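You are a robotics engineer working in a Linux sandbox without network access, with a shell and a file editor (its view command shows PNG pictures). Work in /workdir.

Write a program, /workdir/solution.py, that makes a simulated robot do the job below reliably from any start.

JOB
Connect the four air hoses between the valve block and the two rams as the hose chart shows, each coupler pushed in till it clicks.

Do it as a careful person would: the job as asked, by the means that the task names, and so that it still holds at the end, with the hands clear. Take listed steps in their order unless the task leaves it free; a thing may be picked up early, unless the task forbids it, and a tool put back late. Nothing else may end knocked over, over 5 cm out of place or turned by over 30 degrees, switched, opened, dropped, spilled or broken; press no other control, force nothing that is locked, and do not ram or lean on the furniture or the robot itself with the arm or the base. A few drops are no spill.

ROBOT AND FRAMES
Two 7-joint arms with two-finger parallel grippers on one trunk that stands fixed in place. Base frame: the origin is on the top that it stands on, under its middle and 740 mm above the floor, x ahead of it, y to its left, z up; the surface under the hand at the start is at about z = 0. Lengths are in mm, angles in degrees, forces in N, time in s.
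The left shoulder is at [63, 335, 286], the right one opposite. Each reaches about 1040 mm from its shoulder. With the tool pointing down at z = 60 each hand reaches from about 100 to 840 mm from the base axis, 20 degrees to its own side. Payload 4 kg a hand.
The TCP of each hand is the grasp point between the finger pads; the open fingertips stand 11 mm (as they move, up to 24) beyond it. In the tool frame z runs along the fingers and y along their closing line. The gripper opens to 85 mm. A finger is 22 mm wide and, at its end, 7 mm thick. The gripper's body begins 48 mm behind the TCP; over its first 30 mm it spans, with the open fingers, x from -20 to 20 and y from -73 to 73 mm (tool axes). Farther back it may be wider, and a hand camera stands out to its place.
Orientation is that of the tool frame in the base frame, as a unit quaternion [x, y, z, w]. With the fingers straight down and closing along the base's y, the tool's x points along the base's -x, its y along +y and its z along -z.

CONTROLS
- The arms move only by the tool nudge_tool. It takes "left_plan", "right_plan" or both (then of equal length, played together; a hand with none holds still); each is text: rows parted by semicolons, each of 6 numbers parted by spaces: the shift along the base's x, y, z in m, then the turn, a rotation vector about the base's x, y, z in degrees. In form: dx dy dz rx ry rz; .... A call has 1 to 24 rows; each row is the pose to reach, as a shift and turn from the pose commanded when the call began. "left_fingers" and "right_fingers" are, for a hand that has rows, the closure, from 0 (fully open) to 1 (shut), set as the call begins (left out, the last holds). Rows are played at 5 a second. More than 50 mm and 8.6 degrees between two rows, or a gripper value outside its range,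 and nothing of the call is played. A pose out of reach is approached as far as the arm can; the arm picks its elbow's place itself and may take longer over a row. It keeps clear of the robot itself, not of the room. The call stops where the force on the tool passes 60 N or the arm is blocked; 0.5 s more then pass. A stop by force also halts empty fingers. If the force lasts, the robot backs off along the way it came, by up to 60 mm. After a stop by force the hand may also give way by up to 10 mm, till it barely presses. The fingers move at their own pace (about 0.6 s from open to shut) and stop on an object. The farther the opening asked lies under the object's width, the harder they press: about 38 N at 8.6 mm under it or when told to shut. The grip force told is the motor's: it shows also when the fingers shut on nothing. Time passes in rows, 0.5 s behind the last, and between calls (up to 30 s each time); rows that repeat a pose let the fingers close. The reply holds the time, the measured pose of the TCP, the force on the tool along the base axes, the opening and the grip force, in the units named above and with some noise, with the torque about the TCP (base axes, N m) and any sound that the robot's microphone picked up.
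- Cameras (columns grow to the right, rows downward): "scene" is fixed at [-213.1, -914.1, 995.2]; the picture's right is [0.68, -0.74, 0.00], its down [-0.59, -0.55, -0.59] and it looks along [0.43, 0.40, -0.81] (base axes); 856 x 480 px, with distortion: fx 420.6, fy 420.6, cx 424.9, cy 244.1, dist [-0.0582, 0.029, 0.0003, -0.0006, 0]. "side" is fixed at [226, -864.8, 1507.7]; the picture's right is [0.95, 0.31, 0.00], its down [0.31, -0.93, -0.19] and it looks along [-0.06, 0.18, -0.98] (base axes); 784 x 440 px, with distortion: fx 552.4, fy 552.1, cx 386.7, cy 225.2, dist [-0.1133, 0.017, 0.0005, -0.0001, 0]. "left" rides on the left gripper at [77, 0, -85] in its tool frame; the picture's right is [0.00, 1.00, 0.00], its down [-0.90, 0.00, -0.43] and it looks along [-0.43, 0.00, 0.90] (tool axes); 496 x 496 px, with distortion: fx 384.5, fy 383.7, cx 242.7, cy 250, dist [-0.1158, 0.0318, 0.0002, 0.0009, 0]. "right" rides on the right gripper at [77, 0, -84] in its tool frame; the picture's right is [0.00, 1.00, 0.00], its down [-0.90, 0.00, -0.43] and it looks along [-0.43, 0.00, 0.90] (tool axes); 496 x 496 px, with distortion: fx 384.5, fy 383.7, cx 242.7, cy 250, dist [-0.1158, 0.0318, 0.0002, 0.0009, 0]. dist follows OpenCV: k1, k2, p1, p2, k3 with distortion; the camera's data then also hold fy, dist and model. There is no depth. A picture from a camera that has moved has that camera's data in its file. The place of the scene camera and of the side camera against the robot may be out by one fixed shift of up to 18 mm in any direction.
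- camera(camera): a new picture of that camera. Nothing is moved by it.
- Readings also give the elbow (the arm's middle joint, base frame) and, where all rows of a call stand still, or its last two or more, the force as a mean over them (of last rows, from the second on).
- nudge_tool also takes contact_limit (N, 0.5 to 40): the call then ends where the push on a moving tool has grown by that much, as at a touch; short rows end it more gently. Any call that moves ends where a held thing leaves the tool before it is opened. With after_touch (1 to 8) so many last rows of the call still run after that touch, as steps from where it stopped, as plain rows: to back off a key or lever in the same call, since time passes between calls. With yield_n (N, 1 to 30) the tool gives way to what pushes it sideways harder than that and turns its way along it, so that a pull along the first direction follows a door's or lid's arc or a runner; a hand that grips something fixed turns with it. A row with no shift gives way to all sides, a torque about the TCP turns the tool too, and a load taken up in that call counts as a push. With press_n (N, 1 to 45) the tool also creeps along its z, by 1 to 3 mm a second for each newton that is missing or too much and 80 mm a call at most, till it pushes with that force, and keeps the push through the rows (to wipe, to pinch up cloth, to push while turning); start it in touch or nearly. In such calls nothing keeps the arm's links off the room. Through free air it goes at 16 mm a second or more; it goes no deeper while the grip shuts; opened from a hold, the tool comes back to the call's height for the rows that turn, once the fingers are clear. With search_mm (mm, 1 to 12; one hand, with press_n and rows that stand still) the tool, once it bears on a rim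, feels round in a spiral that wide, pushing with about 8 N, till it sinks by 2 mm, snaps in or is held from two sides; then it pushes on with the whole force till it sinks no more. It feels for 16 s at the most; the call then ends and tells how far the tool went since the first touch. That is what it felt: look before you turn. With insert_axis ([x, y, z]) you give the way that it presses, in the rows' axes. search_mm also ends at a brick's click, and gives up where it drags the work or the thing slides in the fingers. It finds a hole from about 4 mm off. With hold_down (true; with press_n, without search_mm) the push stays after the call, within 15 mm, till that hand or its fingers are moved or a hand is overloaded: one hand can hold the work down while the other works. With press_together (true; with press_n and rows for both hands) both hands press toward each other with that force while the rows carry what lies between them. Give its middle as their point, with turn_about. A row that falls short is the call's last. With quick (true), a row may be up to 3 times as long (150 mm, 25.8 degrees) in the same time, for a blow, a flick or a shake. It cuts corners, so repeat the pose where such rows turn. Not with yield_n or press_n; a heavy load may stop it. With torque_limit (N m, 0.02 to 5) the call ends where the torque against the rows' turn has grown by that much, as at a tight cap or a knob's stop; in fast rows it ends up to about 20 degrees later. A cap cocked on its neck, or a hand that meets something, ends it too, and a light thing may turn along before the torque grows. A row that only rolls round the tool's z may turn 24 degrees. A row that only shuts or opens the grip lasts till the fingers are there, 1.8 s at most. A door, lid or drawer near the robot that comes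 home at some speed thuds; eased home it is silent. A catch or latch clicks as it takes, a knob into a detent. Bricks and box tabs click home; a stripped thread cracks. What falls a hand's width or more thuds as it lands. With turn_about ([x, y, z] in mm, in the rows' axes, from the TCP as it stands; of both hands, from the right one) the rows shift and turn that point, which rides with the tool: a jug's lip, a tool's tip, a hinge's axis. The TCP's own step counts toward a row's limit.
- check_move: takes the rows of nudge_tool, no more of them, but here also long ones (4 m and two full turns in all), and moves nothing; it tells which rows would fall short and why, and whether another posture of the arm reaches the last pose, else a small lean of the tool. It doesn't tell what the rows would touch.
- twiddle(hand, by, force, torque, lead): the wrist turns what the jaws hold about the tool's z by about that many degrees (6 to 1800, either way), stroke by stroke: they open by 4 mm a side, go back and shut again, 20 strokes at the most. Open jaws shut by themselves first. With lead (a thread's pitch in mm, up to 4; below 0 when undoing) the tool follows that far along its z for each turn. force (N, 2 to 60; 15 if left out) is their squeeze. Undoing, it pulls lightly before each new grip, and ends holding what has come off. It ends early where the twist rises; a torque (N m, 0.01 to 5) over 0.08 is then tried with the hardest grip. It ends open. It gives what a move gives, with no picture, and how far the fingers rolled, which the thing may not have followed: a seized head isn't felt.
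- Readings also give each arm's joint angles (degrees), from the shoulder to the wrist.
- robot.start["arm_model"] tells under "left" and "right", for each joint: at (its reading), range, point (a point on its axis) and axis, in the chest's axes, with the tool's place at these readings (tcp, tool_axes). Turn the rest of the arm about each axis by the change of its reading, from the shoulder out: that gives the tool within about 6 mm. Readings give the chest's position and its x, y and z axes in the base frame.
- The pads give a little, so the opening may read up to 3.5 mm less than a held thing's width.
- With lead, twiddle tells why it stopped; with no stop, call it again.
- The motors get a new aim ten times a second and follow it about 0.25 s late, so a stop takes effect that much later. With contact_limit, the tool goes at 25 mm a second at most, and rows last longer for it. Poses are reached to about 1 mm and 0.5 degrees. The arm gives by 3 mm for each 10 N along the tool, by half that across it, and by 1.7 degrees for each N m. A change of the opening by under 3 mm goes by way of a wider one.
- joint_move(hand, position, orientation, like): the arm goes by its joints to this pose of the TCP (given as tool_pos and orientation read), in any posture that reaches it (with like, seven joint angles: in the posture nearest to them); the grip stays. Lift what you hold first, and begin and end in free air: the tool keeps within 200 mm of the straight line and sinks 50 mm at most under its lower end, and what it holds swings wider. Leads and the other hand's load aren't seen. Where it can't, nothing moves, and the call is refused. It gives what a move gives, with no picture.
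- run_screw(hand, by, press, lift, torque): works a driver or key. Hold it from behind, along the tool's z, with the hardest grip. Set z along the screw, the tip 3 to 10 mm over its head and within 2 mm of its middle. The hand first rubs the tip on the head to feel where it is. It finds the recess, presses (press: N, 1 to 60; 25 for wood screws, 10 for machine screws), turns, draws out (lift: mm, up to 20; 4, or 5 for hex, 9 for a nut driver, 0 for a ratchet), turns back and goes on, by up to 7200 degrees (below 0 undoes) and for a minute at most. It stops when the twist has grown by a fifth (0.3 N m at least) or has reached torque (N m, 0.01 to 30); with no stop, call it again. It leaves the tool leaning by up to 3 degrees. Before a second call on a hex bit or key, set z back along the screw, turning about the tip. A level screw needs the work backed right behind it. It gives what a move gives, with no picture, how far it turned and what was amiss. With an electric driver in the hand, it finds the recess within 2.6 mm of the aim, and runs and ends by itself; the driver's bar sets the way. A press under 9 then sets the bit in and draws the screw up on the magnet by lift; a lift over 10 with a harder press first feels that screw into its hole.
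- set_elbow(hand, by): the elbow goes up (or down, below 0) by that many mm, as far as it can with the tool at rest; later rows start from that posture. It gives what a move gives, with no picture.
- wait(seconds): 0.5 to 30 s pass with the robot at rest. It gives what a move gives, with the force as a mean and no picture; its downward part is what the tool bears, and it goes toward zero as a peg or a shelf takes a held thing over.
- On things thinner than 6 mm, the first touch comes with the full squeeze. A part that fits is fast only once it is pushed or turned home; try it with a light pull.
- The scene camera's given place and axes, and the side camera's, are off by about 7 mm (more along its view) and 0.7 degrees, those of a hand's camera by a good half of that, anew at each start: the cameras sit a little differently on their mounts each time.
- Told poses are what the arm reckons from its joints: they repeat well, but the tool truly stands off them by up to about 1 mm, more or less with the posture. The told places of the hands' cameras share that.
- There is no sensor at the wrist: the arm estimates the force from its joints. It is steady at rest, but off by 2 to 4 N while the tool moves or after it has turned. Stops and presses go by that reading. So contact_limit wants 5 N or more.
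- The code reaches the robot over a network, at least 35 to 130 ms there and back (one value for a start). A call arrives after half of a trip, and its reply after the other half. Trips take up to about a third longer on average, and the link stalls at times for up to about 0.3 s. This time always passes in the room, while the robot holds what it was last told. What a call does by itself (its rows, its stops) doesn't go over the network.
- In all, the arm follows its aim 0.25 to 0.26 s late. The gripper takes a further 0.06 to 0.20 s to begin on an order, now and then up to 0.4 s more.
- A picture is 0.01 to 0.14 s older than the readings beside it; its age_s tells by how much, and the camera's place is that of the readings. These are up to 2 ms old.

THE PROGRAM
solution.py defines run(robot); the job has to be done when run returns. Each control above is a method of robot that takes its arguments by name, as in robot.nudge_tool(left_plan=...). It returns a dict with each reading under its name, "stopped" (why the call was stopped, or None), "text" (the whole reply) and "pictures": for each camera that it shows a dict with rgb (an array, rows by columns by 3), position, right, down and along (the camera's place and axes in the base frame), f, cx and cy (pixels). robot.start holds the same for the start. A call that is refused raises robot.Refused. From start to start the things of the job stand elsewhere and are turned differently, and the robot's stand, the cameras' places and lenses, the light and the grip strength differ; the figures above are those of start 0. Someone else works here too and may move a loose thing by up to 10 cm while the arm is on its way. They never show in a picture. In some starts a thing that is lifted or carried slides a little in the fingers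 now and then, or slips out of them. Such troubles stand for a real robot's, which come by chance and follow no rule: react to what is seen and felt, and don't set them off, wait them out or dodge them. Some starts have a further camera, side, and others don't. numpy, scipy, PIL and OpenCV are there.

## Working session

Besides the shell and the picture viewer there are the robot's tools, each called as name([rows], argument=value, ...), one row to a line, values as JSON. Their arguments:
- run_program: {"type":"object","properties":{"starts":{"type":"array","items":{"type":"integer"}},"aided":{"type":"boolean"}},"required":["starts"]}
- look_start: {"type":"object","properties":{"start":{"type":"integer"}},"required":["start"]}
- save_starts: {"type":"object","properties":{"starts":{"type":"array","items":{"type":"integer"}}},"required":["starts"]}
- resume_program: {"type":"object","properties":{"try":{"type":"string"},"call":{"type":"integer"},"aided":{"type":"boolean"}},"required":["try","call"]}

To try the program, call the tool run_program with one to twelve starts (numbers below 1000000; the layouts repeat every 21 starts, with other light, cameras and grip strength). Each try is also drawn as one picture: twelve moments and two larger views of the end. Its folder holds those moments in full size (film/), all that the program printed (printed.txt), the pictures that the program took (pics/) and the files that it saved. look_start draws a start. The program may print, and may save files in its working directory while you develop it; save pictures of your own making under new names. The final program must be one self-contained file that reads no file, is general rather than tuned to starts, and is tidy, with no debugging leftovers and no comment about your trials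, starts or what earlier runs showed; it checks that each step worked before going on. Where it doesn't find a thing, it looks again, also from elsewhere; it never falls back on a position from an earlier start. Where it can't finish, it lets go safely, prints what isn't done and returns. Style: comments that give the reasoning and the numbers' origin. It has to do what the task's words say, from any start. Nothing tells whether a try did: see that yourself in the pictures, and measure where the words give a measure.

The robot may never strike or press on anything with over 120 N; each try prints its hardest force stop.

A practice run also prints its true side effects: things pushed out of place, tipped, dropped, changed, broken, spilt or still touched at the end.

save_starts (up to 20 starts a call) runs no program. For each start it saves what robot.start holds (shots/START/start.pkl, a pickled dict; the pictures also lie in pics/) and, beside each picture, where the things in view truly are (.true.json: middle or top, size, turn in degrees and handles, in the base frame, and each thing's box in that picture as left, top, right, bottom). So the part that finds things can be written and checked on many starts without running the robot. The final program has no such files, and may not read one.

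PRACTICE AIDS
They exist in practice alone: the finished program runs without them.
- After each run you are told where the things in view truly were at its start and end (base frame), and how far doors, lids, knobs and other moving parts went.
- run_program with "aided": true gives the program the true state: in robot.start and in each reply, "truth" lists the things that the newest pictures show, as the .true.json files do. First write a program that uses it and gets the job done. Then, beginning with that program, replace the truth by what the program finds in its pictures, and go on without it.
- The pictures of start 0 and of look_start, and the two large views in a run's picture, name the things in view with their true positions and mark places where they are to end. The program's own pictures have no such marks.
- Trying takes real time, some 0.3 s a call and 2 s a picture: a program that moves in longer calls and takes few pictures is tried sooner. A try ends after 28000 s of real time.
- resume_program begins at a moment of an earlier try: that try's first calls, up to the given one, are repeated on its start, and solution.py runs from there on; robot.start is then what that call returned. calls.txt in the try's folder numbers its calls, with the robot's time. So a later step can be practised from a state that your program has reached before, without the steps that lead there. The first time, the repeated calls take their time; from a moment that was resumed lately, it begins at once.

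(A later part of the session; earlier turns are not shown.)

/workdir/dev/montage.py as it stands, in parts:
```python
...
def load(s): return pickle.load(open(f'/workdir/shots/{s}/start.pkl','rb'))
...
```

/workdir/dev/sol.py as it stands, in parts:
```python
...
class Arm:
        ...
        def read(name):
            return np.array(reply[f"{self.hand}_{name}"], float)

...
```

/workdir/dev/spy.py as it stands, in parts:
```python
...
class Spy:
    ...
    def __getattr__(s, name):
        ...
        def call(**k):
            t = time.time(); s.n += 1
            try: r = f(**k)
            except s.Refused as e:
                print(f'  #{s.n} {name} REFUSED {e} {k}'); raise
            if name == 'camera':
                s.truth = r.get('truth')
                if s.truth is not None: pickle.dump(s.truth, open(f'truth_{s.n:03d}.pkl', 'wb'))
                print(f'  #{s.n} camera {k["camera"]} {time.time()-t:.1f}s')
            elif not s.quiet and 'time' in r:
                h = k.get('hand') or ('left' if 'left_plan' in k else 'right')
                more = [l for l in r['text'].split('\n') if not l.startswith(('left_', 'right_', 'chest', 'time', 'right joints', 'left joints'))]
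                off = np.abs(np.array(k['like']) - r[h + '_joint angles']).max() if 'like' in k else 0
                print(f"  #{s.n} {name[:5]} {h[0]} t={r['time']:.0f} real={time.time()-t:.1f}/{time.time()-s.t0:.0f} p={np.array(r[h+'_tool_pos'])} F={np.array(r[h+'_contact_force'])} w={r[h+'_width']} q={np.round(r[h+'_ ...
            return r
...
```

run_program(starts=[1,2,3,5,6,7,8,9,10,12], aided=true)

```text
start 1: the program ran to its end; ended at 528 s after 241 calls; force stops 0; side effects: none; picture: runs/013_start1/film.png
truly, at the start (base frame, mm): blue air hose middle [155.0, -244.0, 4.0]; blue coupler middle [122.0, -63.0, 8.0], turned 9.0 degrees; blue coupler middle [176.0, -426.0, 8.0], turned -172.0 degrees; orange air hose middle [296.0, -733.0, 4.0]; orange coupler middle [304.0, -539.0, 8.0], turned -3.0 degrees; orange coupler middle [276.0, -925.0, 8.0], turned 175.0 degrees; green air hose middle [155.0, -727.0, 4.0]; green coupler middle [118.0, -516.0, 8.0], turned 9.0 degrees; green coupler middle [177.0, -939.0, 8.0], turned -173.0 degrees; yellow air hose middle [271.0, -326.0, 4.0]; yellow coupler middle [302.0, -135.0, 8.0], turned -10.0 degrees; yellow coupler middle [227.0, -514.0, 8.0], turned 168.0 degrees; star cookie middle [435.0, 125.0, 14.0], turned -60.0 degrees; star cookie middle [325.0, 110.0, 14.0], turned 9.0 degrees
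truly, at the end (base frame, mm): blue air hose middle [210.0, -393.0, 25.0]; blue coupler middle [309.0, -352.0, 40.0], turned -76.0 degrees; blue coupler middle [308.0, -433.0, 40.0], turned -92.0 degrees; orange air hose middle [211.0, -561.0, 31.0]; orange coupler middle [308.0, -648.0, 40.0], turned -91.0 degrees; orange coupler middle [308.0, -478.0, 40.0], turned -93.0 degrees; green air hose middle [212.0, -395.0, 30.0]; green coupler middle [308.0, -523.0, 40.0], turned 89.0 degrees; green coupler middle [309.0, -268.0, 40.0], turned 92.0 degrees; yellow air hose middle [231.0, -653.0, 56.0]; yellow coupler middle [307.0, -568.0, 40.0], turned -81.0 degrees; yellow coupler middle [308.0, -732.0, 40.0], turned -90.0 degrees; hose chart middle [542.0, -562.0, 183.0], turned -102.0 degrees
2. -82.  75.  75.  75.   0.   0.   0.   0.]
held [ 0.  0.  0. -0. -0.  0.] -> [ 0.4  0.1 -0.1 -0.  -0.7  0. ] 0.06825567546773392
pull 5.22325900313531 6.3025192585858285 heard: snap
green hose: connected to dose ram A
measured [ 109.4 -564.1    8.   270.6   -0.     0. ] guess [ 109.1 -565.2    8.   270.9    0.     0. ]
taken 0 4 0 [ 0.   0.  -0.2  0.   5.   0. ] way yaws [-89. -89. -89. -89. -36.   0.   0.   0.   0.]
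held [ 0.   0.  -0.2  0.   5.   0. ] -> [ 0.9  0.1 -0.3 -0.1  4.2  0. ] 0.05278419859142645
pull 5.289610006449339 9.200661120821453 heard: snap
green hose: connected to valve 3

start 2: the program ran to its end; ended at 148 s after 78 calls; force stops 0; side effects: none; picture: runs/013_start2/film.png
truly, at the start (base frame, mm): blue air hose middle [274.0, -174.0, 4.0]; blue coupler middle [266.0, 9.0, 8.0], turned -2.0 degrees; blue coupler middle [282.0, -358.0, 8.0], turned -176.0 degrees; orange air hose middle [284.0, -637.0, 4.0]; orange coupler middle [292.0, -444.0, 8.0], turned -3.0 degrees; orange coupler middle [263.0, -830.0, 8.0], turned 175.0 degrees; green air hose middle [164.0, -611.0, 4.0]; green coupler middle [126.0, -401.0, 8.0], turned 10.0 degrees; green coupler middle [189.0, -823.0, 8.0], turned -172.0 degrees; yellow air hose middle [255.0, -269.0, 6.0]; yellow coupler middle [335.0, -94.0, 9.0], turned 149.0 degrees; yellow coupler middle [203.0, -455.0, 8.0], turned -13.0 degrees; star cookie middle [435.0, 125.0, 14.0], turned -60.0 degrees; star cookie middle [325.0, 110.0, 14.0], turned 9.0 degrees; sugar topper middle [315.0, 195.0, 31.0], turned -90.0 degrees; fondant ring middle [240.0, 95.0, 14.0], turned -90.0 degrees
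truly, at the end (base frame, mm): blue air hose middle [274.0, -174.0, 4.0]; blue coupler middle [266.0, 9.0, 8.0], turned -2.0 degrees; blue coupler middle [282.0, -358.0, 8.0], turned -176.0 degrees; orange air hose middle [284.0, -637.0, 4.0]; orange coupler middle [292.0, -444.0, 8.0], turned -3.0 degrees; orange coupler middle [263.0, -830.0, 8.0], turned 175.0 degrees; green air hose middle [164.0, -611.0, 4.0]; green coupler middle [126.0, -401.0, 8.0], turned 10.0 degrees; green coupler middle [189.0, -823.0, 8.0], turned -172.0 degrees; yellow air hose middle [255.0, -269.0, 6.0]; yellow coupler middle [335.0, -94.0, 9.0], turned 149.0 degrees; yellow coupler middle [203.0, -455.0, 8.0], turned -13.0 degrees; hose chart middle [530.0, -457.0, 183.0], turned -80.0 degrees
rray([ 316.5, -497.7,    0. ]), -2.4000000000000004)
module 0.7812944811925365 (array([ 316.5, -497. ,    0. ]), -2.4000000000000004)
module 0.6136094707841355 (array([201.5, 205.7,   0. ]), 0.0)
module 0.6222353303393163 (array([ 589.7, -462.5,    0. ]), 8.520000000000001)
module 0.7775892879661567 (array([ 316.5, -497.7,    0. ]), 357.6)
module 0.6221939544680055 (array([201.5, 164. ,   0. ]), 0.6000000000000001)
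module 0.0 None
module 0.7808758100711146 (array([510.7, 203.3,   0. ]), 181.11999999999998)
Traceback (most recent call last):
sol.Setback: the module and its chart were not found

start 3: the program ran to its end; ended at 660 s after 254 calls; force stops 0; side effects: air green hose is still touched; picture: runs/013_start3/film.png
truly, at the start (base frame, mm): blue air hose middle [293.0, -245.0, 4.0]; blue coupler middle [283.0, -62.0, 8.0], turned 2.0 degrees; blue coupler middle [291.0, -429.0, 8.0], turned -180.0 degrees; orange air hose middle [240.0, -709.0, 4.0]; orange coupler middle [230.0, -516.0, 8.0], turned 2.0 degrees; orange coupler middle [237.0, -903.0, 8.0], turned -180.0 degrees; green air hose middle [181.0, -647.0, 4.0]; green coupler middle [186.0, -433.0, 8.0], turned -2.0 degrees; green coupler middle [161.0, -859.0, 8.0], turned 176.0 degrees; yellow air hose middle [229.0, -185.0, 4.0]; yellow coupler middle [206.0, 7.0, 8.0], turned 6.0 degrees; yellow coupler middle [239.0, -378.0, 8.0], turned -176.0 degrees; hose chart middle [541.0, -390.0, 183.0], turned -86.0 degrees; star cookie middle [435.0, 175.0, 14.0], turned -60.0 degrees; star cookie middle [325.0, 160.0, 14.0], turned 9.0 degrees
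truly, at the end (base frame, mm): blue air hose middle [211.0, -339.0, 21.0]; blue coupler middle [309.0, -383.0, 39.0], turned -77.0 degrees; blue coupler middle [307.0, -302.0, 39.0], turned 94.0 degrees; orange air hose middle [204.0, -530.0, 19.0]; orange coupler middle [248.0, -696.0, 8.0], turned -127.0 degrees; orange coupler middle [308.0, -427.0, 40.0], turned -94.0 degrees; green air hose middle [168.0, -391.0, 61.0]; green coupler middle [211.0, -305.0, 15.0], turned -137.0 degrees; green coupler middle [309.0, -473.0, 40.0], turned -90.0 degrees; yellow air hose middle [211.0, -600.0, 21.0]; yellow coupler middle [307.0, -517.0, 39.0], turned -79.0 degrees; yellow coupler middle [306.0, -683.0, 40.0], turned -91.0 degrees; fondant ring middle [240.0, 145.0, 14.0], turned -90.0 degrees; star cookie middle [325.0, 160.0, 14.0], turned 9.0 degrees
 fingers' way
measured [ 206.5 -302.2   17.6  329.8   -7.9    0. ] guess [ 209.2 -302.7    8.   315.6    0.     0. ]
taken 77 None 0 [ 0.  -0.  -4.2  0.  20.   0. ] way yaws [ -44.  -30.  -30.  -30.  -78. -125. -125. -125. -125.]
green coupler: another hose lies in the fingers' way
measured [ 206.4 -302.1   17.8  330.    -7.6    0. ] guess [ 207.  -301.8    8.   318.     0.     0. ]
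taken 78 None 0 [-0.   0.  -4.1 -0.  20.   0. ] way yaws [ -42.  -30.  -30.  -30.  -77. -125. -125. -125. -125.]
green coupler: another hose lies in the fingers' way
no coupler can be taken
no coupler can be taken

start 5: the program ran to its end; ended at 547 s after 241 calls; force stops 0; side effects: none; picture: runs/013_start5/film.png
truly, at the start (base frame, mm): blue air hose middle [131.0, -340.0, 7.0]; blue coupler middle [169.0, -162.0, 8.0], turned -15.0 degrees; blue coupler middle [56.0, -505.0, 9.0], turned 146.0 degrees; orange air hose middle [287.0, -759.0, 4.0]; orange coupler middle [310.0, -567.0, 8.0], turned -8.0 degrees; orange coupler middle [252.0, -949.0, 8.0], turned 171.0 degrees; green air hose middle [126.0, -636.0, 5.0]; green coupler middle [67.0, -434.0, 9.0], turned -133.0 degrees; green coupler middle [130.0, -847.0, 8.0], turned -3.0 degrees; yellow air hose middle [181.0, -308.0, 4.0]; yellow coupler middle [119.0, -124.0, 8.0], turned 18.0 degrees; yellow coupler middle [231.0, -495.0, 8.0], turned -164.0 degrees; star cookie middle [435.0, 125.0, 14.0], turned -60.0 degrees; star cookie middle [325.0, 110.0, 14.0], turned 9.0 degrees; pastry board middle [355.0, 195.0, 4.0], turned -90.0 degrees; sugar topper middle [315.0, 195.0, 31.0], turned -90.0 degrees
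truly, at the end (base frame, mm): blue air hose middle [209.0, -393.0, 28.0]; blue coupler middle [309.0, -352.0, 40.0], turned -90.0 degrees; blue coupler middle [308.0, -433.0, 40.0], turned -90.0 degrees; orange air hose middle [211.0, -563.0, 28.0]; orange coupler middle [309.0, -648.0, 40.0], turned 86.0 degrees; orange coupler middle [309.0, -478.0, 40.0], turned -97.0 degrees; green air hose middle [212.0, -395.0, 32.0]; green coupler middle [308.0, -522.0, 40.0], turned 88.0 degrees; green coupler middle [309.0, -269.0, 40.0], turned -102.0 degrees; yellow air hose middle [210.0, -651.0, 26.0]; yellow coupler middle [307.0, -568.0, 40.0], turned -87.0 degrees; yellow coupler middle [309.0, -732.0, 40.0], turned -93.0 degrees; hose chart middle [546.0, -563.0, 183.0], turned -98.0 degrees
2. -102.  -41.    0.    0.    0.    0.]
held [ 0.  0.  0. -0. -0.  0.] -> [-0.5  0.   0.  -0.2  0.5  0. ] 0.030853946164279732
pull 5.433765339466068 9.399089247215167 heard: snap
orange hose: connected to nozzle ram A
measured [ 113.8 -567.9    8.   267.3   -0.     0. ] guess [ 112.9 -568.8    8.   267.4    0.     0. ]
taken 0 4 0 [-0.  -0.  -0.2 -0.   5.   0. ] way yaws [-93. -93. -93. -93. -37.   0.   0.   0.   0.]
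held [-0.  -0.  -0.2 -0.   5.   0. ] -> [ 0.5 -0.  -0.3 -0.1  4.4  0. ] 0.050740414791605216
pull 5.46171076641746 9.596572506954391 heard: snap
green hose: connected to valve 3

start 6: the program ran to its end; ended at 585 s after 265 calls; force stops 0; side effects: none; picture: runs/013_start6/film.png
truly, at the start (base frame, mm): blue air hose middle [344.0, 144.0, 7.0]; blue coupler middle [181.0, 61.0, 8.0], turned 119.0 degrees; blue coupler middle [519.0, 194.0, 8.0], turned -77.0 degrees; orange air hose middle [520.0, 476.0, 4.0]; orange coupler middle [373.0, 350.0, 8.0], turned 130.0 degrees; orange coupler middle [675.0, 592.0, 8.0], turned -52.0 degrees; green air hose middle [593.0, 449.0, 4.0]; green coupler middle [418.0, 327.0, 8.0], turned 124.0 degrees; green coupler middle [776.0, 559.0, 8.0], turned -58.0 degrees; yellow air hose middle [348.0, 109.0, 4.0]; yellow coupler middle [226.0, -42.0, 8.0], turned 138.0 degrees; yellow coupler middle [476.0, 254.0, 8.0], turned -41.0 degrees; hose chart middle [257.0, 567.0, 183.0], turned 43.0 degrees
truly, at the end (base frame, mm): blue air hose middle [342.0, 212.0, 32.0]; blue coupler middle [244.0, 254.0, 40.0], turned 43.0 degrees; blue coupler middle [301.0, 311.0, 40.0], turned 45.0 degrees; orange air hose middle [461.0, 336.0, 25.0]; orange coupler middle [333.0, 343.0, 40.0], turned 46.0 degrees; orange coupler middle [452.0, 465.0, 40.0], turned 48.0 degrees; green air hose middle [341.0, 218.0, 28.0]; green coupler middle [364.0, 375.0, 40.0], turned 47.0 degrees; green coupler middle [183.0, 196.0, 40.0], turned -124.0 degrees; yellow air hose middle [523.0, 397.0, 29.0]; yellow coupler middle [396.0, 407.0, 40.0], turned 46.0 degrees; yellow coupler middle [511.0, 524.0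, 40.0], turned 45.0 degrees; hose chart middle [257.0, 567.0, 183.0], turned 43.0 degrees
yaws [-79. -83. -83. -83. -83. -83. -65. -65. -65.   0.   0.   0.   0.]
held [ 0.  0.  0. -0. -0.  0.] -> [-0.7 -0.1  0.  -0.1  0.7  0. ] 0.043241008479974335
pull 7.627640979211806 6.577842179656484 heard: snap
yellow hose: connected to nozzle ram B
measured [460.7 187.1   8.  230.8  -0.    0. ] guess [459.4 186.1   8.  226.2   0.    0. ]
taken 0 5 0 [ 0.  0.  0. -0. -0.  0.] way yaws [91. 96. 96. 96. 38.  0.  0.  0.  0.]
held [ 0.  0.  0. -0. -0.  0.] -> [-0.6 -0.1  0.  -0.  -0.7  0. ] 0.04488437816888864
pull 5.6832095913346805 8.98281367740044 heard: snap
yellow hose: connected to valve 4

start 7: the program ran to its end; ended at 530 s after 242 calls; force stops 0; side effects: none; picture: runs/013_start7/film.png
truly, at the start (base frame, mm): blue air hose middle [233.0, -395.0, 4.0]; blue coupler middle [166.0, -224.0, 8.0], turned 20.0 degrees; blue coupler middle [288.0, -570.0, 8.0], turned -161.0 degrees; orange air hose middle [120.0, -736.0, 4.0]; orange coupler middle [95.0, -544.0, 8.0], turned 7.0 degrees; orange coupler middle [133.0, -929.0, 8.0], turned -175.0 degrees; green air hose middle [255.0, -757.0, 4.0]; green coupler middle [190.0, -554.0, 8.0], turned 17.0 degrees; green coupler middle [307.0, -964.0, 8.0], turned -165.0 degrees; yellow air hose middle [279.0, -267.0, 5.0]; yellow coupler middle [316.0, -77.0, 8.0], turned 167.0 degrees; yellow coupler middle [232.0, -455.0, 8.0], turned -26.0 degrees; star cookie middle [435.0, 75.0, 14.0], turned -60.0 degrees; star cookie middle [325.0, 60.0, 14.0], turned 9.0 degrees; pastry board middle [355.0, 145.0, 4.0], turned -90.0 degrees; sugar topper middle [315.0, 145.0, 31.0], turned -90.0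 degrees
truly, at the end (base frame, mm): blue air hose middle [234.0, -381.0, 4.0]; blue coupler middle [164.0, -212.0, 8.0], turned -158.0 degrees; blue coupler middle [287.0, -557.0, 8.0], turned 16.0 degrees; orange air hose middle [210.0, -613.0, 28.0]; orange coupler middle [306.0, -528.0, 40.0], turned -87.0 degrees; orange coupler middle [309.0, -698.0, 40.0], turned -92.0 degrees; green air hose middle [210.0, -447.0, 32.0]; green coupler middle [307.0, -572.0, 40.0], turned -89.0 degrees; green coupler middle [306.0, -319.0, 40.0], turned -88.0 degrees; yellow air hose middle [209.0, -700.0, 26.0]; yellow coupler middle [306.0, -618.0, 40.0], turned 84.0 degrees; yellow coupler middle [307.0, -782.0, 40.0], turned 88.0 degrees; fondant ring middle [240.0, 45.0, 14.0], turned -90.0 degrees
en 0 None 0 [-0.  -0.  -2.9  0.  20.   0. ] way yaws [-137. -137. -137. -137. -125. -113. -113. -113. -113.]
measured [ 110.7 -625.6    8.   262.2   -0.     0. ] guess [ 109.  -625.3    8.   263.1    0.     0. ]
taken 0 4 0 [ 0.  0.  0. -0. -0.  0.] way yaws [-97. -98. -98. -98. -39.   0.   0.   0.   0.]
held [ 0.  0.  0. -0. -0.  0.] -> [ 1.5  0.1 -0.1 -0.1 -0.5  0. ] 0.050272651476481384
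pull 4.241209998331001 11.399403482650746 heard: snap
green hose: connected to valve 3
no coupler can be taken
no coupler can be taken
no coupler can be taken
no coupler can be taken
no coupler can be taken

start 8: the program did not end by itself; ended at 23403 s after 10368 calls; force stops 0; side effects: none; picture: runs/013_start8/film.png
truly, at the start (base frame, mm): blue air hose middle [119.0, -359.0, 4.0]; blue coupler middle [140.0, -177.0, 8.0], turned -8.0 degrees; blue coupler middle [86.0, -539.0, 8.0], turned 171.0 degrees; orange air hose middle [272.0, -792.0, 6.0]; orange coupler middle [100.0, -707.0, 8.0], turned -120.0 degrees; orange coupler middle [458.0, -843.0, 8.0], turned 76.0 degrees; green air hose middle [172.0, -723.0, 4.0]; green coupler middle [249.0, -523.0, 8.0], turned -24.0 degrees; green coupler middle [90.0, -920.0, 8.0], turned 159.0 degrees; yellow air hose middle [258.0, -238.0, 4.0]; yellow coupler middle [250.0, -432.0, 8.0], turned 179.0 degrees; hose chart middle [552.0, -523.0, 183.0], turned -89.0 degrees; star cookie middle [435.0, 125.0, 14.0], turned -60.0 degrees; pastry board middle [355.0, 195.0, 4.0], turned -90.0 degrees; sugar topper middle [315.0, 195.0, 31.0], turned -90.0 degrees; star cookie middle [430.0, 265.0, 14.0], turned -37.0 degrees
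truly, at the end (base frame, mm): blue air hose middle [119.0, -359.0, 4.0]; blue coupler middle [140.0, -177.0, 8.0], turned -8.0 degrees; blue coupler middle [86.0, -539.0, 8.0], turned 171.0 degrees; orange air hose middle [272.0, -792.0, 6.0]; orange coupler middle [100.0, -707.0, 8.0], turned -120.0 degrees; orange coupler middle [458.0, -843.0, 8.0], turned 76.0 degrees; green air hose middle [172.0, -723.0, 4.0]; green coupler middle [249.0, -523.0, 8.0], turned -24.0 degrees; green coupler middle [90.0, -920.0, 8.0], turned 159.0 degrees; yellow air hose middle [258.0, -238.0, 4.0]; yellow coupler middle [254.0, -45.0, 8.0], turned 0.0 degrees; yellow coupler middle [250.0, -432.0, 8.0], turned 179.0 degrees; fondant ring middle [240.0, 95.0, 14.0], turned -90.0 degrees; star cookie middle [325.0, 110.0, 14.0], turned 9.0 degrees

start 9: the program did not end by itself; ended at 23095 s after 10302 calls; force stops 0; side effects: air orange hose a on the floor; air orange hose b on the floor; picture: runs/013_start9/film.png
truly, at the start (base frame, mm): blue air hose middle [227.0, -330.0, 4.0]; blue coupler middle [166.0, -157.0, 8.0], turned 15.0 degrees; blue coupler middle [291.0, -502.0, 8.0], turned -157.0 degrees; orange air hose middle [137.0, -641.0, 4.0]; orange coupler middle [105.0, -450.0, 8.0], turned 8.0 degrees; orange coupler middle [155.0, -834.0, 8.0], turned -173.0 degrees; green air hose middle [73.0, -648.0, 4.0]; green coupler middle [33.0, -438.0, 8.0], turned 10.0 degrees; green coupler middle [100.0, -859.0, 8.0], turned -172.0 degrees; yellow air hose middle [275.0, -301.0, 7.0]; yellow coupler middle [332.0, -116.0, 8.0], turned -17.0 degrees; yellow coupler middle [198.0, -478.0, 8.0], turned 158.0 degrees; hose chart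 middle [520.0, -485.0, 183.0], turned -96.0 degrees; star cookie middle [435.0, 125.0, 14.0], turned -60.0 degrees; star cookie middle [325.0, 110.0, 14.0], turned 9.0 degrees; sugar topper middle [315.0, 195.0, 31.0], turned -90.0 degrees
truly, at the end (base frame, mm): blue air hose middle [228.0, -329.0, 4.0]; blue coupler middle [165.0, -157.0, 8.0], turned 17.0 degrees; blue coupler middle [290.0, -502.0, 8.0], turned -156.0 degrees; orange air hose middle [-231.0, -788.0, -735.0]; orange coupler middle [-82.0, -703.0, -732.0], turned 145.0 degrees; orange coupler middle [-408.0, -755.0, -732.0], turned -115.0 degrees; green air hose middle [158.0, -379.0, 14.0]; green coupler middle [97.0, -573.0, 8.0], turned -7.0 degrees; green coupler middle [309.0, -268.0, 40.0], turned 93.0 degrees; yellow air hose middle [209.0, -650.0, 30.0]; yellow coupler middle [307.0, -568.0, 40.0], turned -88.0 degrees; yellow coupler middle [309.0, -732.0, 40.0], turned -90.0 degrees

start 10: the program ran to its end; ended at 104 s after 55 calls; force stops 0; side effects: none; picture: runs/013_start10/film.png
truly, at the start (base frame, mm): blue air hose middle [239.0, -228.0, 4.0]; blue coupler middle [289.0, -51.0, 8.0], turned -17.0 degrees; blue coupler middle [177.0, -401.0, 8.0], turned 161.0 degrees; orange air hose middle [265.0, -679.0, 4.0]; orange coupler middle [303.0, -489.0, 8.0], turned -12.0 degrees; orange coupler middle [215.0, -866.0, 8.0], turned 166.0 degrees; green air hose middle [122.0, -675.0, 4.0]; green coupler middle [88.0, -464.0, 8.0], turned 8.0 degrees; green coupler middle [141.0, -888.0, 8.0], turned -174.0 degrees; yellow air hose middle [298.0, -209.0, 4.0]; yellow coupler middle [339.0, -20.0, 8.0], turned -18.0 degrees; yellow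 coupler middle [267.0, -400.0, 8.0], turned 175.0 degrees; hose chart middle [543.0, -553.0, 183.0], turned -76.0 degrees; star cookie middle [435.0, 125.0, 14.0], turned -60.0 degrees; star cookie middle [325.0, 110.0, 14.0], turned 9.0 degrees
truly, at the end (base frame, mm): blue air hose middle [239.0, -228.0, 4.0]; blue coupler middle [289.0, -51.0, 8.0], turned -17.0 degrees; blue coupler middle [177.0, -401.0, 8.0], turned 161.0 degrees; orange air hose middle [265.0, -679.0, 4.0]; orange coupler middle [303.0, -489.0, 8.0], turned -12.0 degrees; orange coupler middle [215.0, -866.0, 8.0], turned 166.0 degrees; green air hose middle [122.0, -675.0, 4.0]; green coupler middle [88.0, -464.0, 8.0], turned 8.0 degrees; green coupler middle [141.0, -888.0, 8.0], turned -174.0 degrees; yellow air hose middle [298.0, -209.0, 4.0]; yellow coupler middle [339.0, -20.0, 8.0], turned -18.0 degrees; yellow coupler middle [267.0, -400.0, 8.0], turned 175.0 degrees; hose chart middle [543.0, -553.0, 183.0], turned -76.0 degrees
495190066987464 (array([277.3, 206.8,   0. ]), 170.32)
module 0.7889291225836281 (array([ 318.5, -500. ,    0. ]), -1.5200000000000002)
module 0.7827560559817243 (array([ 319.2, -500. ,    0. ]), -1.8000000000000003)
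module 0.5690626617494763 (array([ 611.2, -511.7,    0. ]), 204.6)
module 0.7853176247685064 (array([ 318.5, -500. ,    0. ]), -1.5200000000000002)
module 0.7845049047891638 (array([ 318.5, -500.7,    0. ]), -1.8000000000000003)
module 0.5713340894170746 (array([ 580.5, -583.5,    0. ]), 18.8)
Traceback (most recent call last):
sol.Setback: the module and its chart were not found

start 12: the program ran to its end; ended at 512 s after 233 calls; force stops 0; side effects: none; picture: runs/013_start12/film.png
truly, at the start (base frame, mm): blue air hose middle [377.0, 112.0, 4.0]; blue coupler middle [262.0, -31.0, 8.0], turned 140.0 degrees; blue coupler middle [502.0, 247.0, 8.0], turned -42.0 degrees; orange air hose middle [565.0, 504.0, 4.0]; orange coupler middle [445.0, 352.0, 8.0], turned 141.0 degrees; orange coupler middle [695.0, 648.0, 8.0], turned -41.0 degrees; green air hose middle [513.0, 347.0, 4.0]; green coupler middle [398.0, 166.0, 8.0], turned 147.0 degrees; green coupler middle [638.0, 519.0, 8.0], turned -35.0 degrees; yellow air hose middle [243.0, 228.0, 4.0]; yellow coupler middle [122.0, 77.0, 8.0], turned 140.0 degrees; yellow coupler middle [374.0, 370.0, 8.0], turned -42.0 degrees; hose chart middle [264.0, 576.0, 183.0], turned 37.0 degrees
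truly, at the end (base frame, mm): blue air hose middle [341.0, 213.0, 25.0]; blue coupler middle [244.0, 253.0, 40.0], turned -138.0 degrees; blue coupler middle [301.0, 311.0, 40.0], turned 42.0 degrees; orange air hose middle [460.0, 336.0, 25.0]; orange coupler middle [332.0, 344.0, 40.0], turned 49.0 degrees; orange coupler middle [451.0, 465.0, 40.0], turned 44.0 degrees; green air hose middle [341.0, 218.0, 29.0]; green coupler middle [183.0, 196.0, 39.0], turned 53.0 degrees; green coupler middle [364.0, 375.0, 40.0], turned 40.0 degrees; yellow air hose middle [523.0, 396.0, 30.0]; yellow coupler middle [396.0, 407.0, 40.0], turned 51.0 degrees; yellow coupler middle [511.0, 524.0, 40.0], turned 46.0 degrees; fondant ring middle [-25.0, -110.0, 14.0], turned 45.0 degrees; star cookie middle [-95.0, -60.0, 14.0], turned 144.0 degrees; hose chart middle [264.0, 576.0, 183.0], turned 37.0 degrees; star cookie middle [-184.0, 7.0, 14.0], turned 75.0 degrees
. -75. -75. -75.   0.   0.   0.   0.]
held [ 0.  0.  0. -0. -0.  0.] -> [ 0.9  0.1 -0.  -0.1 -0.9  0. ] 0.03151238812565133
pull 4.882343650467579 9.542430412683386 heard: snap
green hose: connected to valve 3
measured [475.  -15.7   8.  269.1  -0.    0. ] guess [474.2 -14.8   8.  271.    0.    0. ]
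taken 0 0 0 [ -1.9  -0.   -1.4  -0.  -14.    0. ] way yaws [136. 134. 134. 134.  54.   0.   0.   0.   0.]
held [ -1.9  -0.   -1.4  -0.  -14.    0. ] -> [ -2.4   0.1  -1.4  -0.  -13.6   0. ] 0.037182529282941246
pull 6.541979841540521 8.06186609047686 heard: snap
green hose: connected to dose ram A
```

```bash
cd /workdir; for s in 8 9; do echo == $s; grep -v '^  #' runs/013_start$s/log.txt | cut -c1-160 | sort | uniq -c | sort -rn | head -5; tail -3 runs/013_start$s/log.txt | cut -c1-200; done; du -sh runs/013*; df -h /workdir | tail -1
```

```text
== 8
    544 a move was refused (it found no way there; nothing moved)
      1 module 0.7929886000911474 (array([ 324.3, -501.5,    0. ]), 0.27999999999999997)
      1 [ 319.3 -501.7    0. ] 0.01514404731616038 [-1.9 -0.5 -7.9  0.1 -0.1 -0.2] [(0, 4, 0.3), (0, 5, 0.2), (0, 6, 0.8), (0, 7, 0.3), (1, 2, 0.2), (1, 3, 0.4), (1, 4,
  #10365 camera right 1.2s
  #10366 joint r t=23396 real=4.1/27997 p=[ -7.6 -61.8 419. ] F=[ 3.3  1.7 -3.9] w=85.1 q=[-149  -39   53   93   30  106   26] dq=3  
  #10367 camera right 1.1s
== 9
    534 a move was refused (it found no way there; nothing moved)
      1 yellow hose: connected to valve 4
      1 yellow hose: connected to nozzle ram B
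      1 taken 0 7 0 [ 0.  0.  0. -0. -0.  0.] way yaws [-111. -109. -109. -109.  -44.    0.    0.    0.    0.]
      1 taken 0 5 0 [ 0.  0.  0. -0. -0.  0.] way yaws [72. 73. 73. 73. 73. 73. 55. 55. 55.  0.  0.  0.  0.]
  #10300 camera right 1.3s
  #10301 joint r t=23095 real=2.4/27998 p=[  71.  -911.7  347.1] F=[ 6.2 -0.6  0.1] w=85.2 q=[-58  37  52  58 -17  84 -45] dq=1  
  #10302 camera right 1.0s
25M	runs/013_start1
16M	runs/013_start10
23M	runs/013_start12
19M	runs/013_start2
27M	runs/013_start3
23M	runs/013_start5
25M	runs/013_start6
26M	runs/013_start7
1.2G	runs/013_start8
1.3G	runs/013_start9
/dev/vda        252G  4.3G   77G   6% /
```

```bash
cd /workdir; python3 - <<'EOF'
p='dev/spy.py'; s=open(p).read()
s=s.replace("""            t = time.time(); s.n += 1
""","""            t = time.time(); s.n += 1
            if s.n > 650 or t - s.t0 > 2400: raise RuntimeError('dev guard: too many calls or too long')
""")
open(p,'w').write(s)
EOF
for s in 8 9; do cd runs/013_start$s; head -700 log.txt > l2; mv l2 log.txt; ls pics | awk -F_ '$1+0>150' | sed 's#^#pics/#' | xargs rm -f; ls truth_* | awk -F'[_.]' '$2+0>400' | xargs rm -f; cd ../..; done
for s in 1 2 3 5 6 7 10 12; do echo -n "$s: "; grep 'real=' runs/013_start$s/log.txt | tail -1 | grep -o 'real=[0-9./]*'; done
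echo; sed -n 17,50p runs/013_start8/log.txt | cut -c1-330
```

```text
1: real=1.4/1062
2: real=1.8/271
3: real=6.7/1289
5: real=1.3/1036
6: real=1.4/1102
7: real=2.9/998
10: real=2.4/221
12: real=2.1/993

[ 319.3 -501.7    0. ] 0.01514404731616038 [-1.9 -0.5 -7.9  0.1 -0.1 -0.2] [(0, 4, 0.3), (0, 5, 0.2), (0, 6, 0.8), (0, 7, 0.3), (1, 2, 0.2), (1, 3, 0.4), (1, 4, 0.3), (1, 5, 0.6), (1, 6, 0.8), (2, 1, 1.0), (2, 2, 0.3), (2, 3, 0.3), (2, 4, 0.3), (2, 5, 0.3), (2, 6, 0.5), (3, 0, 0.1), (3, 1, 0.2), (3, 2, 0.1), (3, 3, 0.1), (3, 4, 
  #16 nudge r t=51 real=2.6/83 p=[ 316.1 -309.7  176.3] F=[ 0.5 -0.2  0.9] w=85.1 q=[  89   32  114  138  -40   53 -144] dq=0  
  #17 joint r t=55 real=3.2/87 p=[ 179.6 -171.5  347.4] F=[ 2.7 -2.  -0.2] w=85.1 q=[ 116   37  128  109  -24  110 -164] dq=5  
  #18 camera right 1.7s
  #19 joint r t=59 real=3.7/94 p=[ 179.8 -502.4  417.2] F=[1.8 0.  1.6] w=85.1 q=[  79   12  137   96    5  102 -120] dq=9  
  #20 camera right 1.2s
  #21 joint r t=62 real=2.6/101 p=[  92.1 -832.   418.3] F=[2.8 0.8 1.4] w=85.1 q=[  76  -31  142   50   23  105 -104] dq=3  
  #22 camera right 1.6s
  #23 joint r t=65 real=2.3/106 p=[   6.8 -942.2  349.2] F=[ 0.9 -0.5  0.8] w=85.1 q=[ 77 -50 144  26  32 108 -92] dq=2  
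  #24 camera right 1.1s
  #25 joint r t=69 real=3.2/111 p=[  79.6 -651.8  417. ] F=[1.  1.4 2.3] w=85.1 q=[  59   -3  132   87   18   96 -106] dq=5  
  #26 camera right 1.6s
  #27 joint r t=73 real=3.7/118 p=[ -45.4 -526.2  380.5] F=[ 1.2 -0.5  1.7] w=85.1 q=[-24 -22  68  98  14 102 -87] dq=3  
  #28 joint r t=78 real=3.9/121 p=[  -8.2 -352.1  418.1] F=[ 1.  -0.2  1.2] w=85.1 q=[-100  -39    8  108   10  109  -70] dq=1  
  #29 camera right 1.7s
  #30 joint r t=84 real=5.3/130 p=[ -8.3 -61.3 418.3] F=[ 1.2 -0.9  0.1] w=85.1 q=[-146  -42   51   93   32  109   22] dq=2  
  #31 camera right 1.7s
  #32 joint r t=91 real=6.4/142 p=[300.2 -81.7 416.9] F=[ 1.2 -0.1  1. ] w=85.1 q=[-170  -14  147   74   -3  105  136] dq=4  
  #33 camera right 1.7s
  #34 joint_move REFUSED it found no way there; nothing moved {'hand': 'right', 'position': [-53.639853510962865, -38.95014695171892, 430.01778793439547], 'like': [-111.94951951991649, -11.246258091062302, 132.76325631613372, 76.37914838352864, -0.44279689382605114, 106.55000000000001, 142.6454748222498], 'orientation': [-0.6264
a move was refused (it found no way there; nothing moved)
  #35 nudge r t=92 real=0.6/148 p=[300.  -81.6 416.7] F=[ 1.  -0.5  1.5] w=85.1 q=[-170  -14  147   74   -3  105  136] dq=0  
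  #36 joint r t=95 real=2.5/151 p=[  91.7 -171.2  418. ] F=[ 2.6 -0.1  1.9] w=85.1 q=[-153   24  162  102  -10  104  135] dq=7  
  #37 camera right 1.1s
  #38 joint r t=101 real=5.5/159 p=[ -97.  -322.1  422.2] F=[ 1.6 -1.6  2.1] w=85.1 q=[-61  28 159 102 -10 104  40] dq=6  
  #39 joint r t=107 real=6.9/165 p=[  91.9 -501.6  418.3] F=[-0.3 -0.8  0. ] w=85.1 q=[ 24  33 150 102 -13 105 -55] dq=5  
  #40 camera right 2.3s
  #41 joint r t=112 real=4.5/173 p=[ 170.4 -802.8  417.1] F=[ 3.5 -0.3  2.6] w=85.1 q=[-31  30  70  64 -16  93 -52] dq=2  
  #42 camera right 1.4s
  #43 joint r t=114 real=2.0/177 p=[  70.6 -912.2  346.3] F=[3.5 0.5 1.9] w=85.1 q=[-58  37  51  59 -17  84 -45] dq=2  
  #44 camera right 1.7s
  #45 joint r t=117 real=2.5/182 p=[  -1.3 -673.4  418.8] F=[1.8 1.1 2.1] w=85.1 q=[-48   2  53  85   1  91 -44] dq=2  
  #46 camera right 1.1s
  #47 joint r t=122 real=4.3/188 p=[  -7.7 -351.6  418.4] F=[-0.1 -0.5  0.3] w=85.1 q=[-124  -37    5  107    6  107  -49] dq=3  
```

```bash
cd /workdir; grep -v 'camera' runs/013_start9/log.txt | awk '/REFUSED/{n++} n<2' | grep -v '^  #.*nudge' | cut -c1-165 | sed -n '14,200p' | grep -v '^  #' ; grep -n REFUSED runs/013_start9/log.txt | head -2 | cut -c1-400
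```

```text
   orange [-213.9   42.6    8. ] 98 crowded 0.00 order 20.5 (np.float64(14.6), 3, np.int64(17), array([ -2.8,  -0. ,  -4. ,   1.9, -22.1,  -4.6]))
   green [-221.9 -351.3    8. ] -80 crowded 0.00 order 22.1 (np.float64(15.2), 0, np.int64(-17), array([ 0.,  0.,  0., -0., -0.,  0.]))
   green [-286.4   54.1    8. ] 98 crowded 0.00 order 22.1 None
   orange [-165.9 -325.7    8. ] -83 crowded 0.00 order 20.5 (np.float64(10.6), 3, np.int64(0), array([ 0.,  0.,  0., -0., -0.,  0.]))
   yellow [-120.4   27.2    8. ] -109 crowded 0.00 order 16.9 (np.float64(17.0), 5, np.int64(0), array([ 0. ,  0. , -3.4,  0.8,  5.1,  9. ]))
   blue [-33.4   6.3   8. ] -67 crowded 0.07 order 17.2 None
   yellow [  9.7 379.2   8. ] 72 crowded 0.00 order 16.9 (np.float64(7.0), 5, np.int64(0), array([ 0.,  0.,  0., -0., -0.,  0.]))
measured [ 329.4 -123.2    8.    72.9   -0.     0. ] guess [ 329.4 -120.5    8.    72.     0.     0. ]
taken 0 5 0 [ 0.  0.  0. -0. -0.  0.] way yaws [72. 73. 73. 73. 73. 73. 55. 55. 55.  0.  0.  0.  0.]
held [ 0.  0.  0. -0. -0.  0.] -> [ 0.6 -0.  -0.   0.  -1.2  0. ] 0.043774049221621765
pull 4.9422196768994375 9.300267431008852 heard: snap
yellow hose: connected to valve 4
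   orange [-165.4 -325.8    8. ] -83 crowded 0.00 order 20.4 (np.float64(9.3), 3, np.int64(0), array([ 0.,  0.,  0., -0., -0.,  0.]))
   green [-220.8 -350.9    8. ] -81 crowded 0.00 order 22.1 (np.float64(14.0), 0, np.int64(-17), array([ 0.,  0.,  0., -0., -0.,  0.]))
   blue [-152.6  333.7    8. ] 106 crowded 0.00 order 16.7 (np.float64(21.6), None, 0, array([ 0. , -0. , -2.9,  0. , 20. ,  0. ]))
   green [-285.7   53.6    8. ] 99 crowded 0.00 order 22.1 None
   orange [-213.9   42.     8. ] 97 crowded 0.00 order 20.4 (np.float64(14.3), 3, np.int64(17), array([ -2.8,  -0. ,  -4. ,   1.9, -22.1,  -4.6]))
   yellow [-266.6 -316.     8. ] -111 crowded 0.00 order 12.2 (np.float64(3.6), 7, np.int64(0), array([ 0.,  0.,  0., -0., -0.,  0.]))
   blue [-33.7   5.7   8. ] -65 crowded 0.00 order 16.7 None
measured [  53.5 -814.2    8.   250.8   -0.     0. ] guess [  53.3 -815.8    8.   248.7    0.     0. ]
taken 0 7 0 [ 0.  0.  0. -0. -0.  0.] way yaws [-111. -109. -109. -109.  -44.    0.    0.    0.    0.]
held [ 0.  0.  0. -0. -0.  0.] -> [ 1.6 -0.  -0.  -0.1  0.   0. ] 0.04540145933301314
pull 7.1458622890178285 8.899713122164988 heard: snap
yellow hose: connected to nozzle ram B
   orange [-165.7 -325.6    8. ] -83 crowded 0.00 order 20.4 (np.float64(9.3), 3, np.int64(0), array([ 0.,  0.,  0., -0., -0.,  0.]))
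   green [-221.1 -350.5    8. ] -81 crowded 0.00 order 22.1 (np.float64(14.0), 0, np.int64(-17), array([ 0.,  0.,  0., -0., -0.,  0.]))
   blue [-152.8  333.5    8. ] 106 crowded 0.00 order 16.7 (np.float64(21.6), None, 0, array([-0. ,  0. , -2.9,  0. , 20. ,  0. ]))
   green [-285.6   53.4    8. ] 98 crowded 0.00 order 22.1 None
   orange [-213.9   42.1    8. ] 99 crowded 0.00 order 20.4 (np.float64(14.2), 3, np.int64(17), array([ -2.8,  -0. ,  -4. ,   1.9, -22.1,  -4.6]))
   blue [-33.5   5.6   8. ] -65 crowded 0.00 order 16.7 None
measured [ 154.9 -825.2    8.   277.3   -0.     0. ] guess [ 154.2 -825.3    8.   276.7    0.     0. ]
taken 0 3 0 [ 0.  0.  0. -0. -0.  0.] way yaws [-83. -83. -83. -83. -83. -83.  55.  55.  55.   0.   0.   0.   0.]
orange coupler: a move was refused (it found no way there; nothing moved)
   blue [-152.8  333.9    8. ] 106 crowded 0.00 order 17.1 (np.float64(21.8), None, 0, array([-0. ,  0. , -2.9, -0. , 20. ,  0. ]))
   green [-222.1 -352.3    8. ] -75 crowded 0.00 order 22.5 (np.float64(11.0), 0, np.int64(-17), array([ 0.,  0.,  0., -0., -0.,  0.]))
   green [-286.6   52.     8. ] 95 crowded 0.00 order 22.5 None
   orange [-238.5 -176.4    8. ] 25 crowded 0.16 order 23.4 (np.float64(7.3), 3, np.int64(0), array([ 0.,  0.,  0., -0., -0.,  0.]))
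   blue [-34.9   8.    8. ] -65 crowded 0.04 order 17.1 None
measured [  98.  -851.9    8.   284.7   -0.     0. ] guess [  97.8 -852.1    8.   284.9    0.     0. ]
taken 0 0 -17 [ 0.  0.  0. -0. -0.  0.] way yaws [-75. -75. -75. -75. -75.  75.  75.  75.   0.   0.   0.   0.]
held [ 0.  0.  0. -0. -0.  0.] -> [ 0.1  0.  -0.1 -0.  -0.6  0. ] 0.05261943120253556
pull 5.399398525882563 8.999541091187874 heard: snap
green hose: connected to dose ram A
131:  #96 joint_move REFUSED it found no way there; nothing moved {'hand': 'right', 'position': [210.40789629781617, -526.4107422551782, 224.0], 'like': [40.03907048869862, 13.084276900716759, 105.16422246567163, 125.3833912613798, -14.775653405258971, 58.95368694670993, -51.73277219974216], 'orientation': [-0.461833384304378, 0.8869666990039505, 0.0, 0.0]}
211:  #165 joint_move REFUSED it found no way there; nothing moved {'hand': 'right', 'position': [-55.98963663073366, -38.36533749810252, 430.0575893570655], 'like': [-111.66993315373063, -11.327516282068276, 132.66919231313136, 76.28027124846597, -0.45544982718516436, 106.475, 142.19196137529494], 'orientation': [-0.6258423711925578, 0.7708759935301133, -0.07075932229436656, -0.0952084414717486]}
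```

```bash
cd /workdir; sed -n '118,175p' runs/013_start9/log.txt | grep -v camera | cut -c1-150; python3 - <<'EOF'
import sys; sys.path.insert(0,'dev')
import pickle,glob
for f in sorted(glob.glob('runs/013_start9/truth_*.pkl'))[:48]:
    n=int(f[-7:-4])
    if 80<n<160:
        t=pickle.load(open(f,'rb'))
        if n==85 or True: print(n,[ (x.get('name'),x.get('middle')) for x in t if 'orange' in str(x.get('name'))])
EOF
```

```text
  #85 joint r t=218 real=2.2/410 p=[ 154.7 -825.6  110. ] F=[-1.6 -0.9  3.1] w=85.2 q=[ -57   42   37   91  -29   57 -160] dq=1  
measured [ 154.9 -825.2    8.   277.3   -0.     0. ] guess [ 154.2 -825.3    8.   276.7    0.     0. ]
taken 0 3 0 [ 0.  0.  0. -0. -0.  0.] way yaws [-83. -83. -83. -83. -83. -83.  55.  55.  55.   0.   0.   0.   0.]
  #87 nudge r t=224 real=4.7/420 p=[ 154.7 -825.2  109.8] F=[-2.3  0.5  3.1] w=27.2 q=[ -57   42   37   92  -28   56 -160] dq=0  
  #88 nudge r t=225 real=1.9/422 p=[ 154.8 -825.3   44.7] F=[0.2 0.7 2. ] w=27.2 q=[ -59   48   34   94  -33   48 -156] dq=0  
  #89 nudge r t=226 real=1.2/423 p=[ 154.6 -824.6   24.5] F=[-0.9 -0.2  0.9] w=27.2 q=[ -59   50   33   95  -35   46 -155] dq=0  
  #90 nudge r t=228 real=2.1/425 p=[ 154.7 -824.7   24.7] F=[-1.9 -0.5  0.8] w=15.6 q=[ -59   50   33   95  -35   46 -155] dq=0  
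  #91 nudge r t=230 real=2.9/428 p=[ 154.7 -824.7  110. ] F=[-1.6 -1.5 -0.9] w=15.6 q=[ -57   42   37   92  -28   56 -160] dq=0  
  #92 joint r t=232 real=4.7/433 p=[ 154.7 -822.3  284.5] F=[-1.4  0.9 -1.4] w=15.6 q=[ -47   35   58   76  -29   84 -160] dq=2  
  #93 joint r t=233 real=3.5/437 p=[ 148.1 -798.8  384.6] F=[-1.7 -1.5  1.6] w=15.6 q=[ -45   32   68   65  -30  100 -159] dq=2  
  #94 joint r t=236 real=5.6/442 p=[ 112.9 -665.9  384.6] F=[-1.4 -0.9  0.5] w=15.6 q=[  -7   12   91   90  -12   90 -151] dq=7  
  #95 joint r t=242 real=14.4/457 p=[ 123.3 -651.2  370. ] F=[ 2.3 -0.5 -6.7] w=16.0 q=[ -8   2  74  94  -2  85 -42] dq=13  
  #96 joint_move REFUSED it found no way there; nothing moved {'hand': 'right', 'position': [210.40789629781617, -526.4107422551782, 224.0], 'like': [
  #97 nudge r t=245 real=7.6/465 p=[ 122.5 -651.    56.5] F=[ 0.6 -1.4 -5.1] w=15.6 q=[-46  35  46 129 -47  34   3] dq=0  
  #98 nudge r t=247 real=2.7/468 p=[ 123.5 -650.1   37.1] F=[ 2.2 -1.2 -1.7] w=15.6 q=[-48  38  43 130 -53  32   8] dq=0  
  #99 nudge r t=248 real=3.1/471 p=[ 123.4 -650.1   37. ] F=[ 1.8 -1.2 -1.2] w=27.5 q=[-48  38  43 130 -53  32   8] dq=0  
  #100 nudge r t=250 real=3.7/475 p=[ 122.9 -650.1  107. ] F=[ 0.7 -1.5  0.8] w=27.5 q=[-38  29  56 127 -37  42  -6] dq=0  
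orange coupler: a move was refused (it found no way there; nothing moved)
  #101 nudge r t=251 real=2.9/478 p=[ 122.6 -650.4  107.1] F=[ 1.  -1.   0.9] w=85.2 q=[-38  29  56 127 -37  42  -6] dq=0  
  #102 joint r t=254 real=7.4/485 p=[ 171.  -800.9  347.6] F=[ 1.  -1.   0.4] w=85.2 q=[-32  26  57  78  -8  79 -60] dq=2  
  #104 joint r t=259 real=6.5/494 p=[  92.8 -499.9  418. ] F=[-0.4 -1.   3.1] w=85.2 q=[ -38  -21   19  101   10  101 -122] dq=1  
  #106 joint r t=264 real=5.3/502 p=[ 171.3 -140.5  346.9] F=[ 2.  -1.5  0.3] w=85.2 q=[ -57  -32  -68  101  -22  105 -153] dq=3  
  #108 joint r t=279 real=14.5/518 p=[ 80.6 -59.9 417.1] F=[-0.9 -0.5  1.1] w=85.2 q=[-18 -10 -71  90 -23 102 126] dq=4  
  #110 joint r t=283 real=2.9/524 p=[ 235.1 -370.9  418.4] F=[ 3.8  1.  -1.2] w=85.2 q=[-74 -20 -34  98 -11 103  75] dq=6  
  #111 joint r t=287 real=3.3/527 p=[  16.7 -385.1  418. ] F=[ 1.7 -1.3  2. ] w=85.2 q=[-142  -36   -1  107   -3  105   30] dq=1  
  #113 joint r t=293 real=4.4/534 p=[  71.2 -620.5  417.3] F=[0.9 0.8 0.7] w=85.2 q=[-139  -13  -50   94    4   85  -56] dq=3  
  #115 joint r t=296 real=2.8/539 p=[  71.2 -910.9  346.7] F=[0.7 0.2 1.1] w=85.2 q=[-93  34 -25  56  29  87 -72] dq=2  
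  #117 joint r t=298 real=1.4/543 p=[ 267.7 -872.1  416.9] F=[ 0.6 -0.6  0.2] w=85.2 q=[-76  33 -30  47  30  94 -54] dq=3  
  #119 joint r t=304 real=4.1/549 p=[ 300.1 -639.3  416.8] F=[-1.2 -0.8  3.2] w=85.2 q=[ -56   20  -20   65   17  108 -140] dq=6  
  #121 joint r t=307 real=3.2/554 p=[ 212.5 -359.7  418.6] F=[ 0.2 -0.9  3.5] w=85.2 q=[ -54  -21  -24  100   -6  103 -149] dq=1  
  #123 joint r t=311 real=2.9/559 p=[ 219.1 -100.8  418.1] F=[ 0.4 -0.9  2.3] w=85.2 q=[ -57  -29  -65   87  -26  108 -156] dq=2  
   blue [-152.8  333.9    8. ] 106 crowded 0.00 order 17.1 (np.float64(21.8), None, 0, array([-0. ,  0. , -2.9, -0. , 20. ,  0. ]))
   green [-222.1 -352.3    8. ] -75 crowded 0.00 order 22.5 (np.float64(11.0), 0, np.int64(-17), array([ 0.,  0.,  0., -0., -0.,  0.]))
   green [-286.6   52.     8. ] 95 crowded 0.00 order 22.5 None
   orange [-238.5 -176.4    8. ] 25 crowded 0.16 order 23.4 (np.float64(7.3), 3, np.int64(0), array([ 0.,  0.,  0., -0., -0.,  0.]))
   blue [-34.9   8.    8. ] -65 crowded 0.04 order 17.1 None
  #125 joint r t=327 real=10.1/587 p=[ 406.7 -542.7  446.3] F=[0.  1.6 4.5] w=85.2 q=[ -60   13  -16   71  -20   97 -146] dq=2  
  #126 joint r t=330 real=3.0/590 p=[ 132.6 -887.8  145. ] F=[0.2 0.8 5.4] w=85.2 q=[ -67   54   28   56  -12   86 -136] dq=1  
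  #128 joint r t=332 real=1.9/593 p=[  97.4 -852.2  109.6] F=[-2.5  1.2  5.2] w=85.2 q=[ -65   44   36   88  -29   58 -146] dq=2  
measured [  98.  -851.9    8.   284.7   -0.     0. ] guess [  97.8 -852.1    8.   284.9    0.     0. ]
taken 0 0 -17 [ 0.  0.  0. -0. -0.  0.] way yaws [-75. -75. -75. -75. -75.  75.  75.  75.   0.   0.   0.   0.]
  #130 nudge r t=338 real=5.1/606 p=[  97.5 -851.9  110.7] F=[-1.7  0.5  5. ] w=27.5 q=[ -65   44   36   88  -29   58 -146] dq=0  
  #131 nudge r t=339 real=1.1/607 p=[  98.2 -852.    44.8] F=[-3.6  1.8  5.4] w=27.5 q=[ -67   49   33   90  -33   51 -143] dq=0  
  #132 nudge r t=341 real=1.3/608 p=[  97.7 -852.1   25. ] F=[-1.  -1.1  0.9] w=27.5 q=[ -67   51   32   91  -34   48 -142] dq=0  
81 [('orange air hose', None), ('orange coupler', None), ('orange coupler', None)]
84 [('orange air hose', None), ('orange coupler', None), ('orange coupler', None)]
86 [('orange air hose', None), ('orange coupler', None), ('orange coupler', None)]
103 [('orange air hose', None), ('orange coupler', None), ('orange coupler', None)]
105 [('orange air hose', None), ('orange coupler', None), ('orange coupler', None)]
107 [('orange air hose', None), ('orange coupler', None), ('orange coupler', None)]
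109 [('orange air hose', None), ('orange coupler', None), ('orange coupler', None)]
112 [('orange air hose', None), ('orange coupler', None), ('orange coupler', None)]
114 [('orange air hose', None), ('orange coupler', None), ('orange coupler', None)]
116 [('orange air hose', None), ('orange coupler', None), ('orange coupler', None)]
118 [('orange air hose', None), ('orange coupler', None), ('orange coupler', None)]
120 [('orange air hose', None), ('orange coupler', None), ('orange coupler', None)]
122 [('orange air hose', None), ('orange coupler', None), ('orange coupler', None)]
124 [('orange air hose', None), ('orange coupler', None), ('orange coupler', None)]
127 [('orange air hose', None), ('orange coupler', None), ('orange coupler', None)]
129 [('orange air hose', None), ('orange coupler', None), ('orange coupler', None)]
141 [('orange air hose', None), ('orange coupler', None), ('orange coupler', None)]
150 [('orange air hose', None), ('orange coupler', None), ('orange coupler', None)]
152 [('orange air hose', None), ('orange coupler', None), ('orange coupler', None)]
154 [('orange air hose', None), ('orange coupler', None), ('orange coupler', None)]
156 [('orange air hose', None), ('orange coupler', None), ('orange coupler', None)]
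158 [('orange air hose', None), ('orange coupler', None), ('orange coupler', None)]
```

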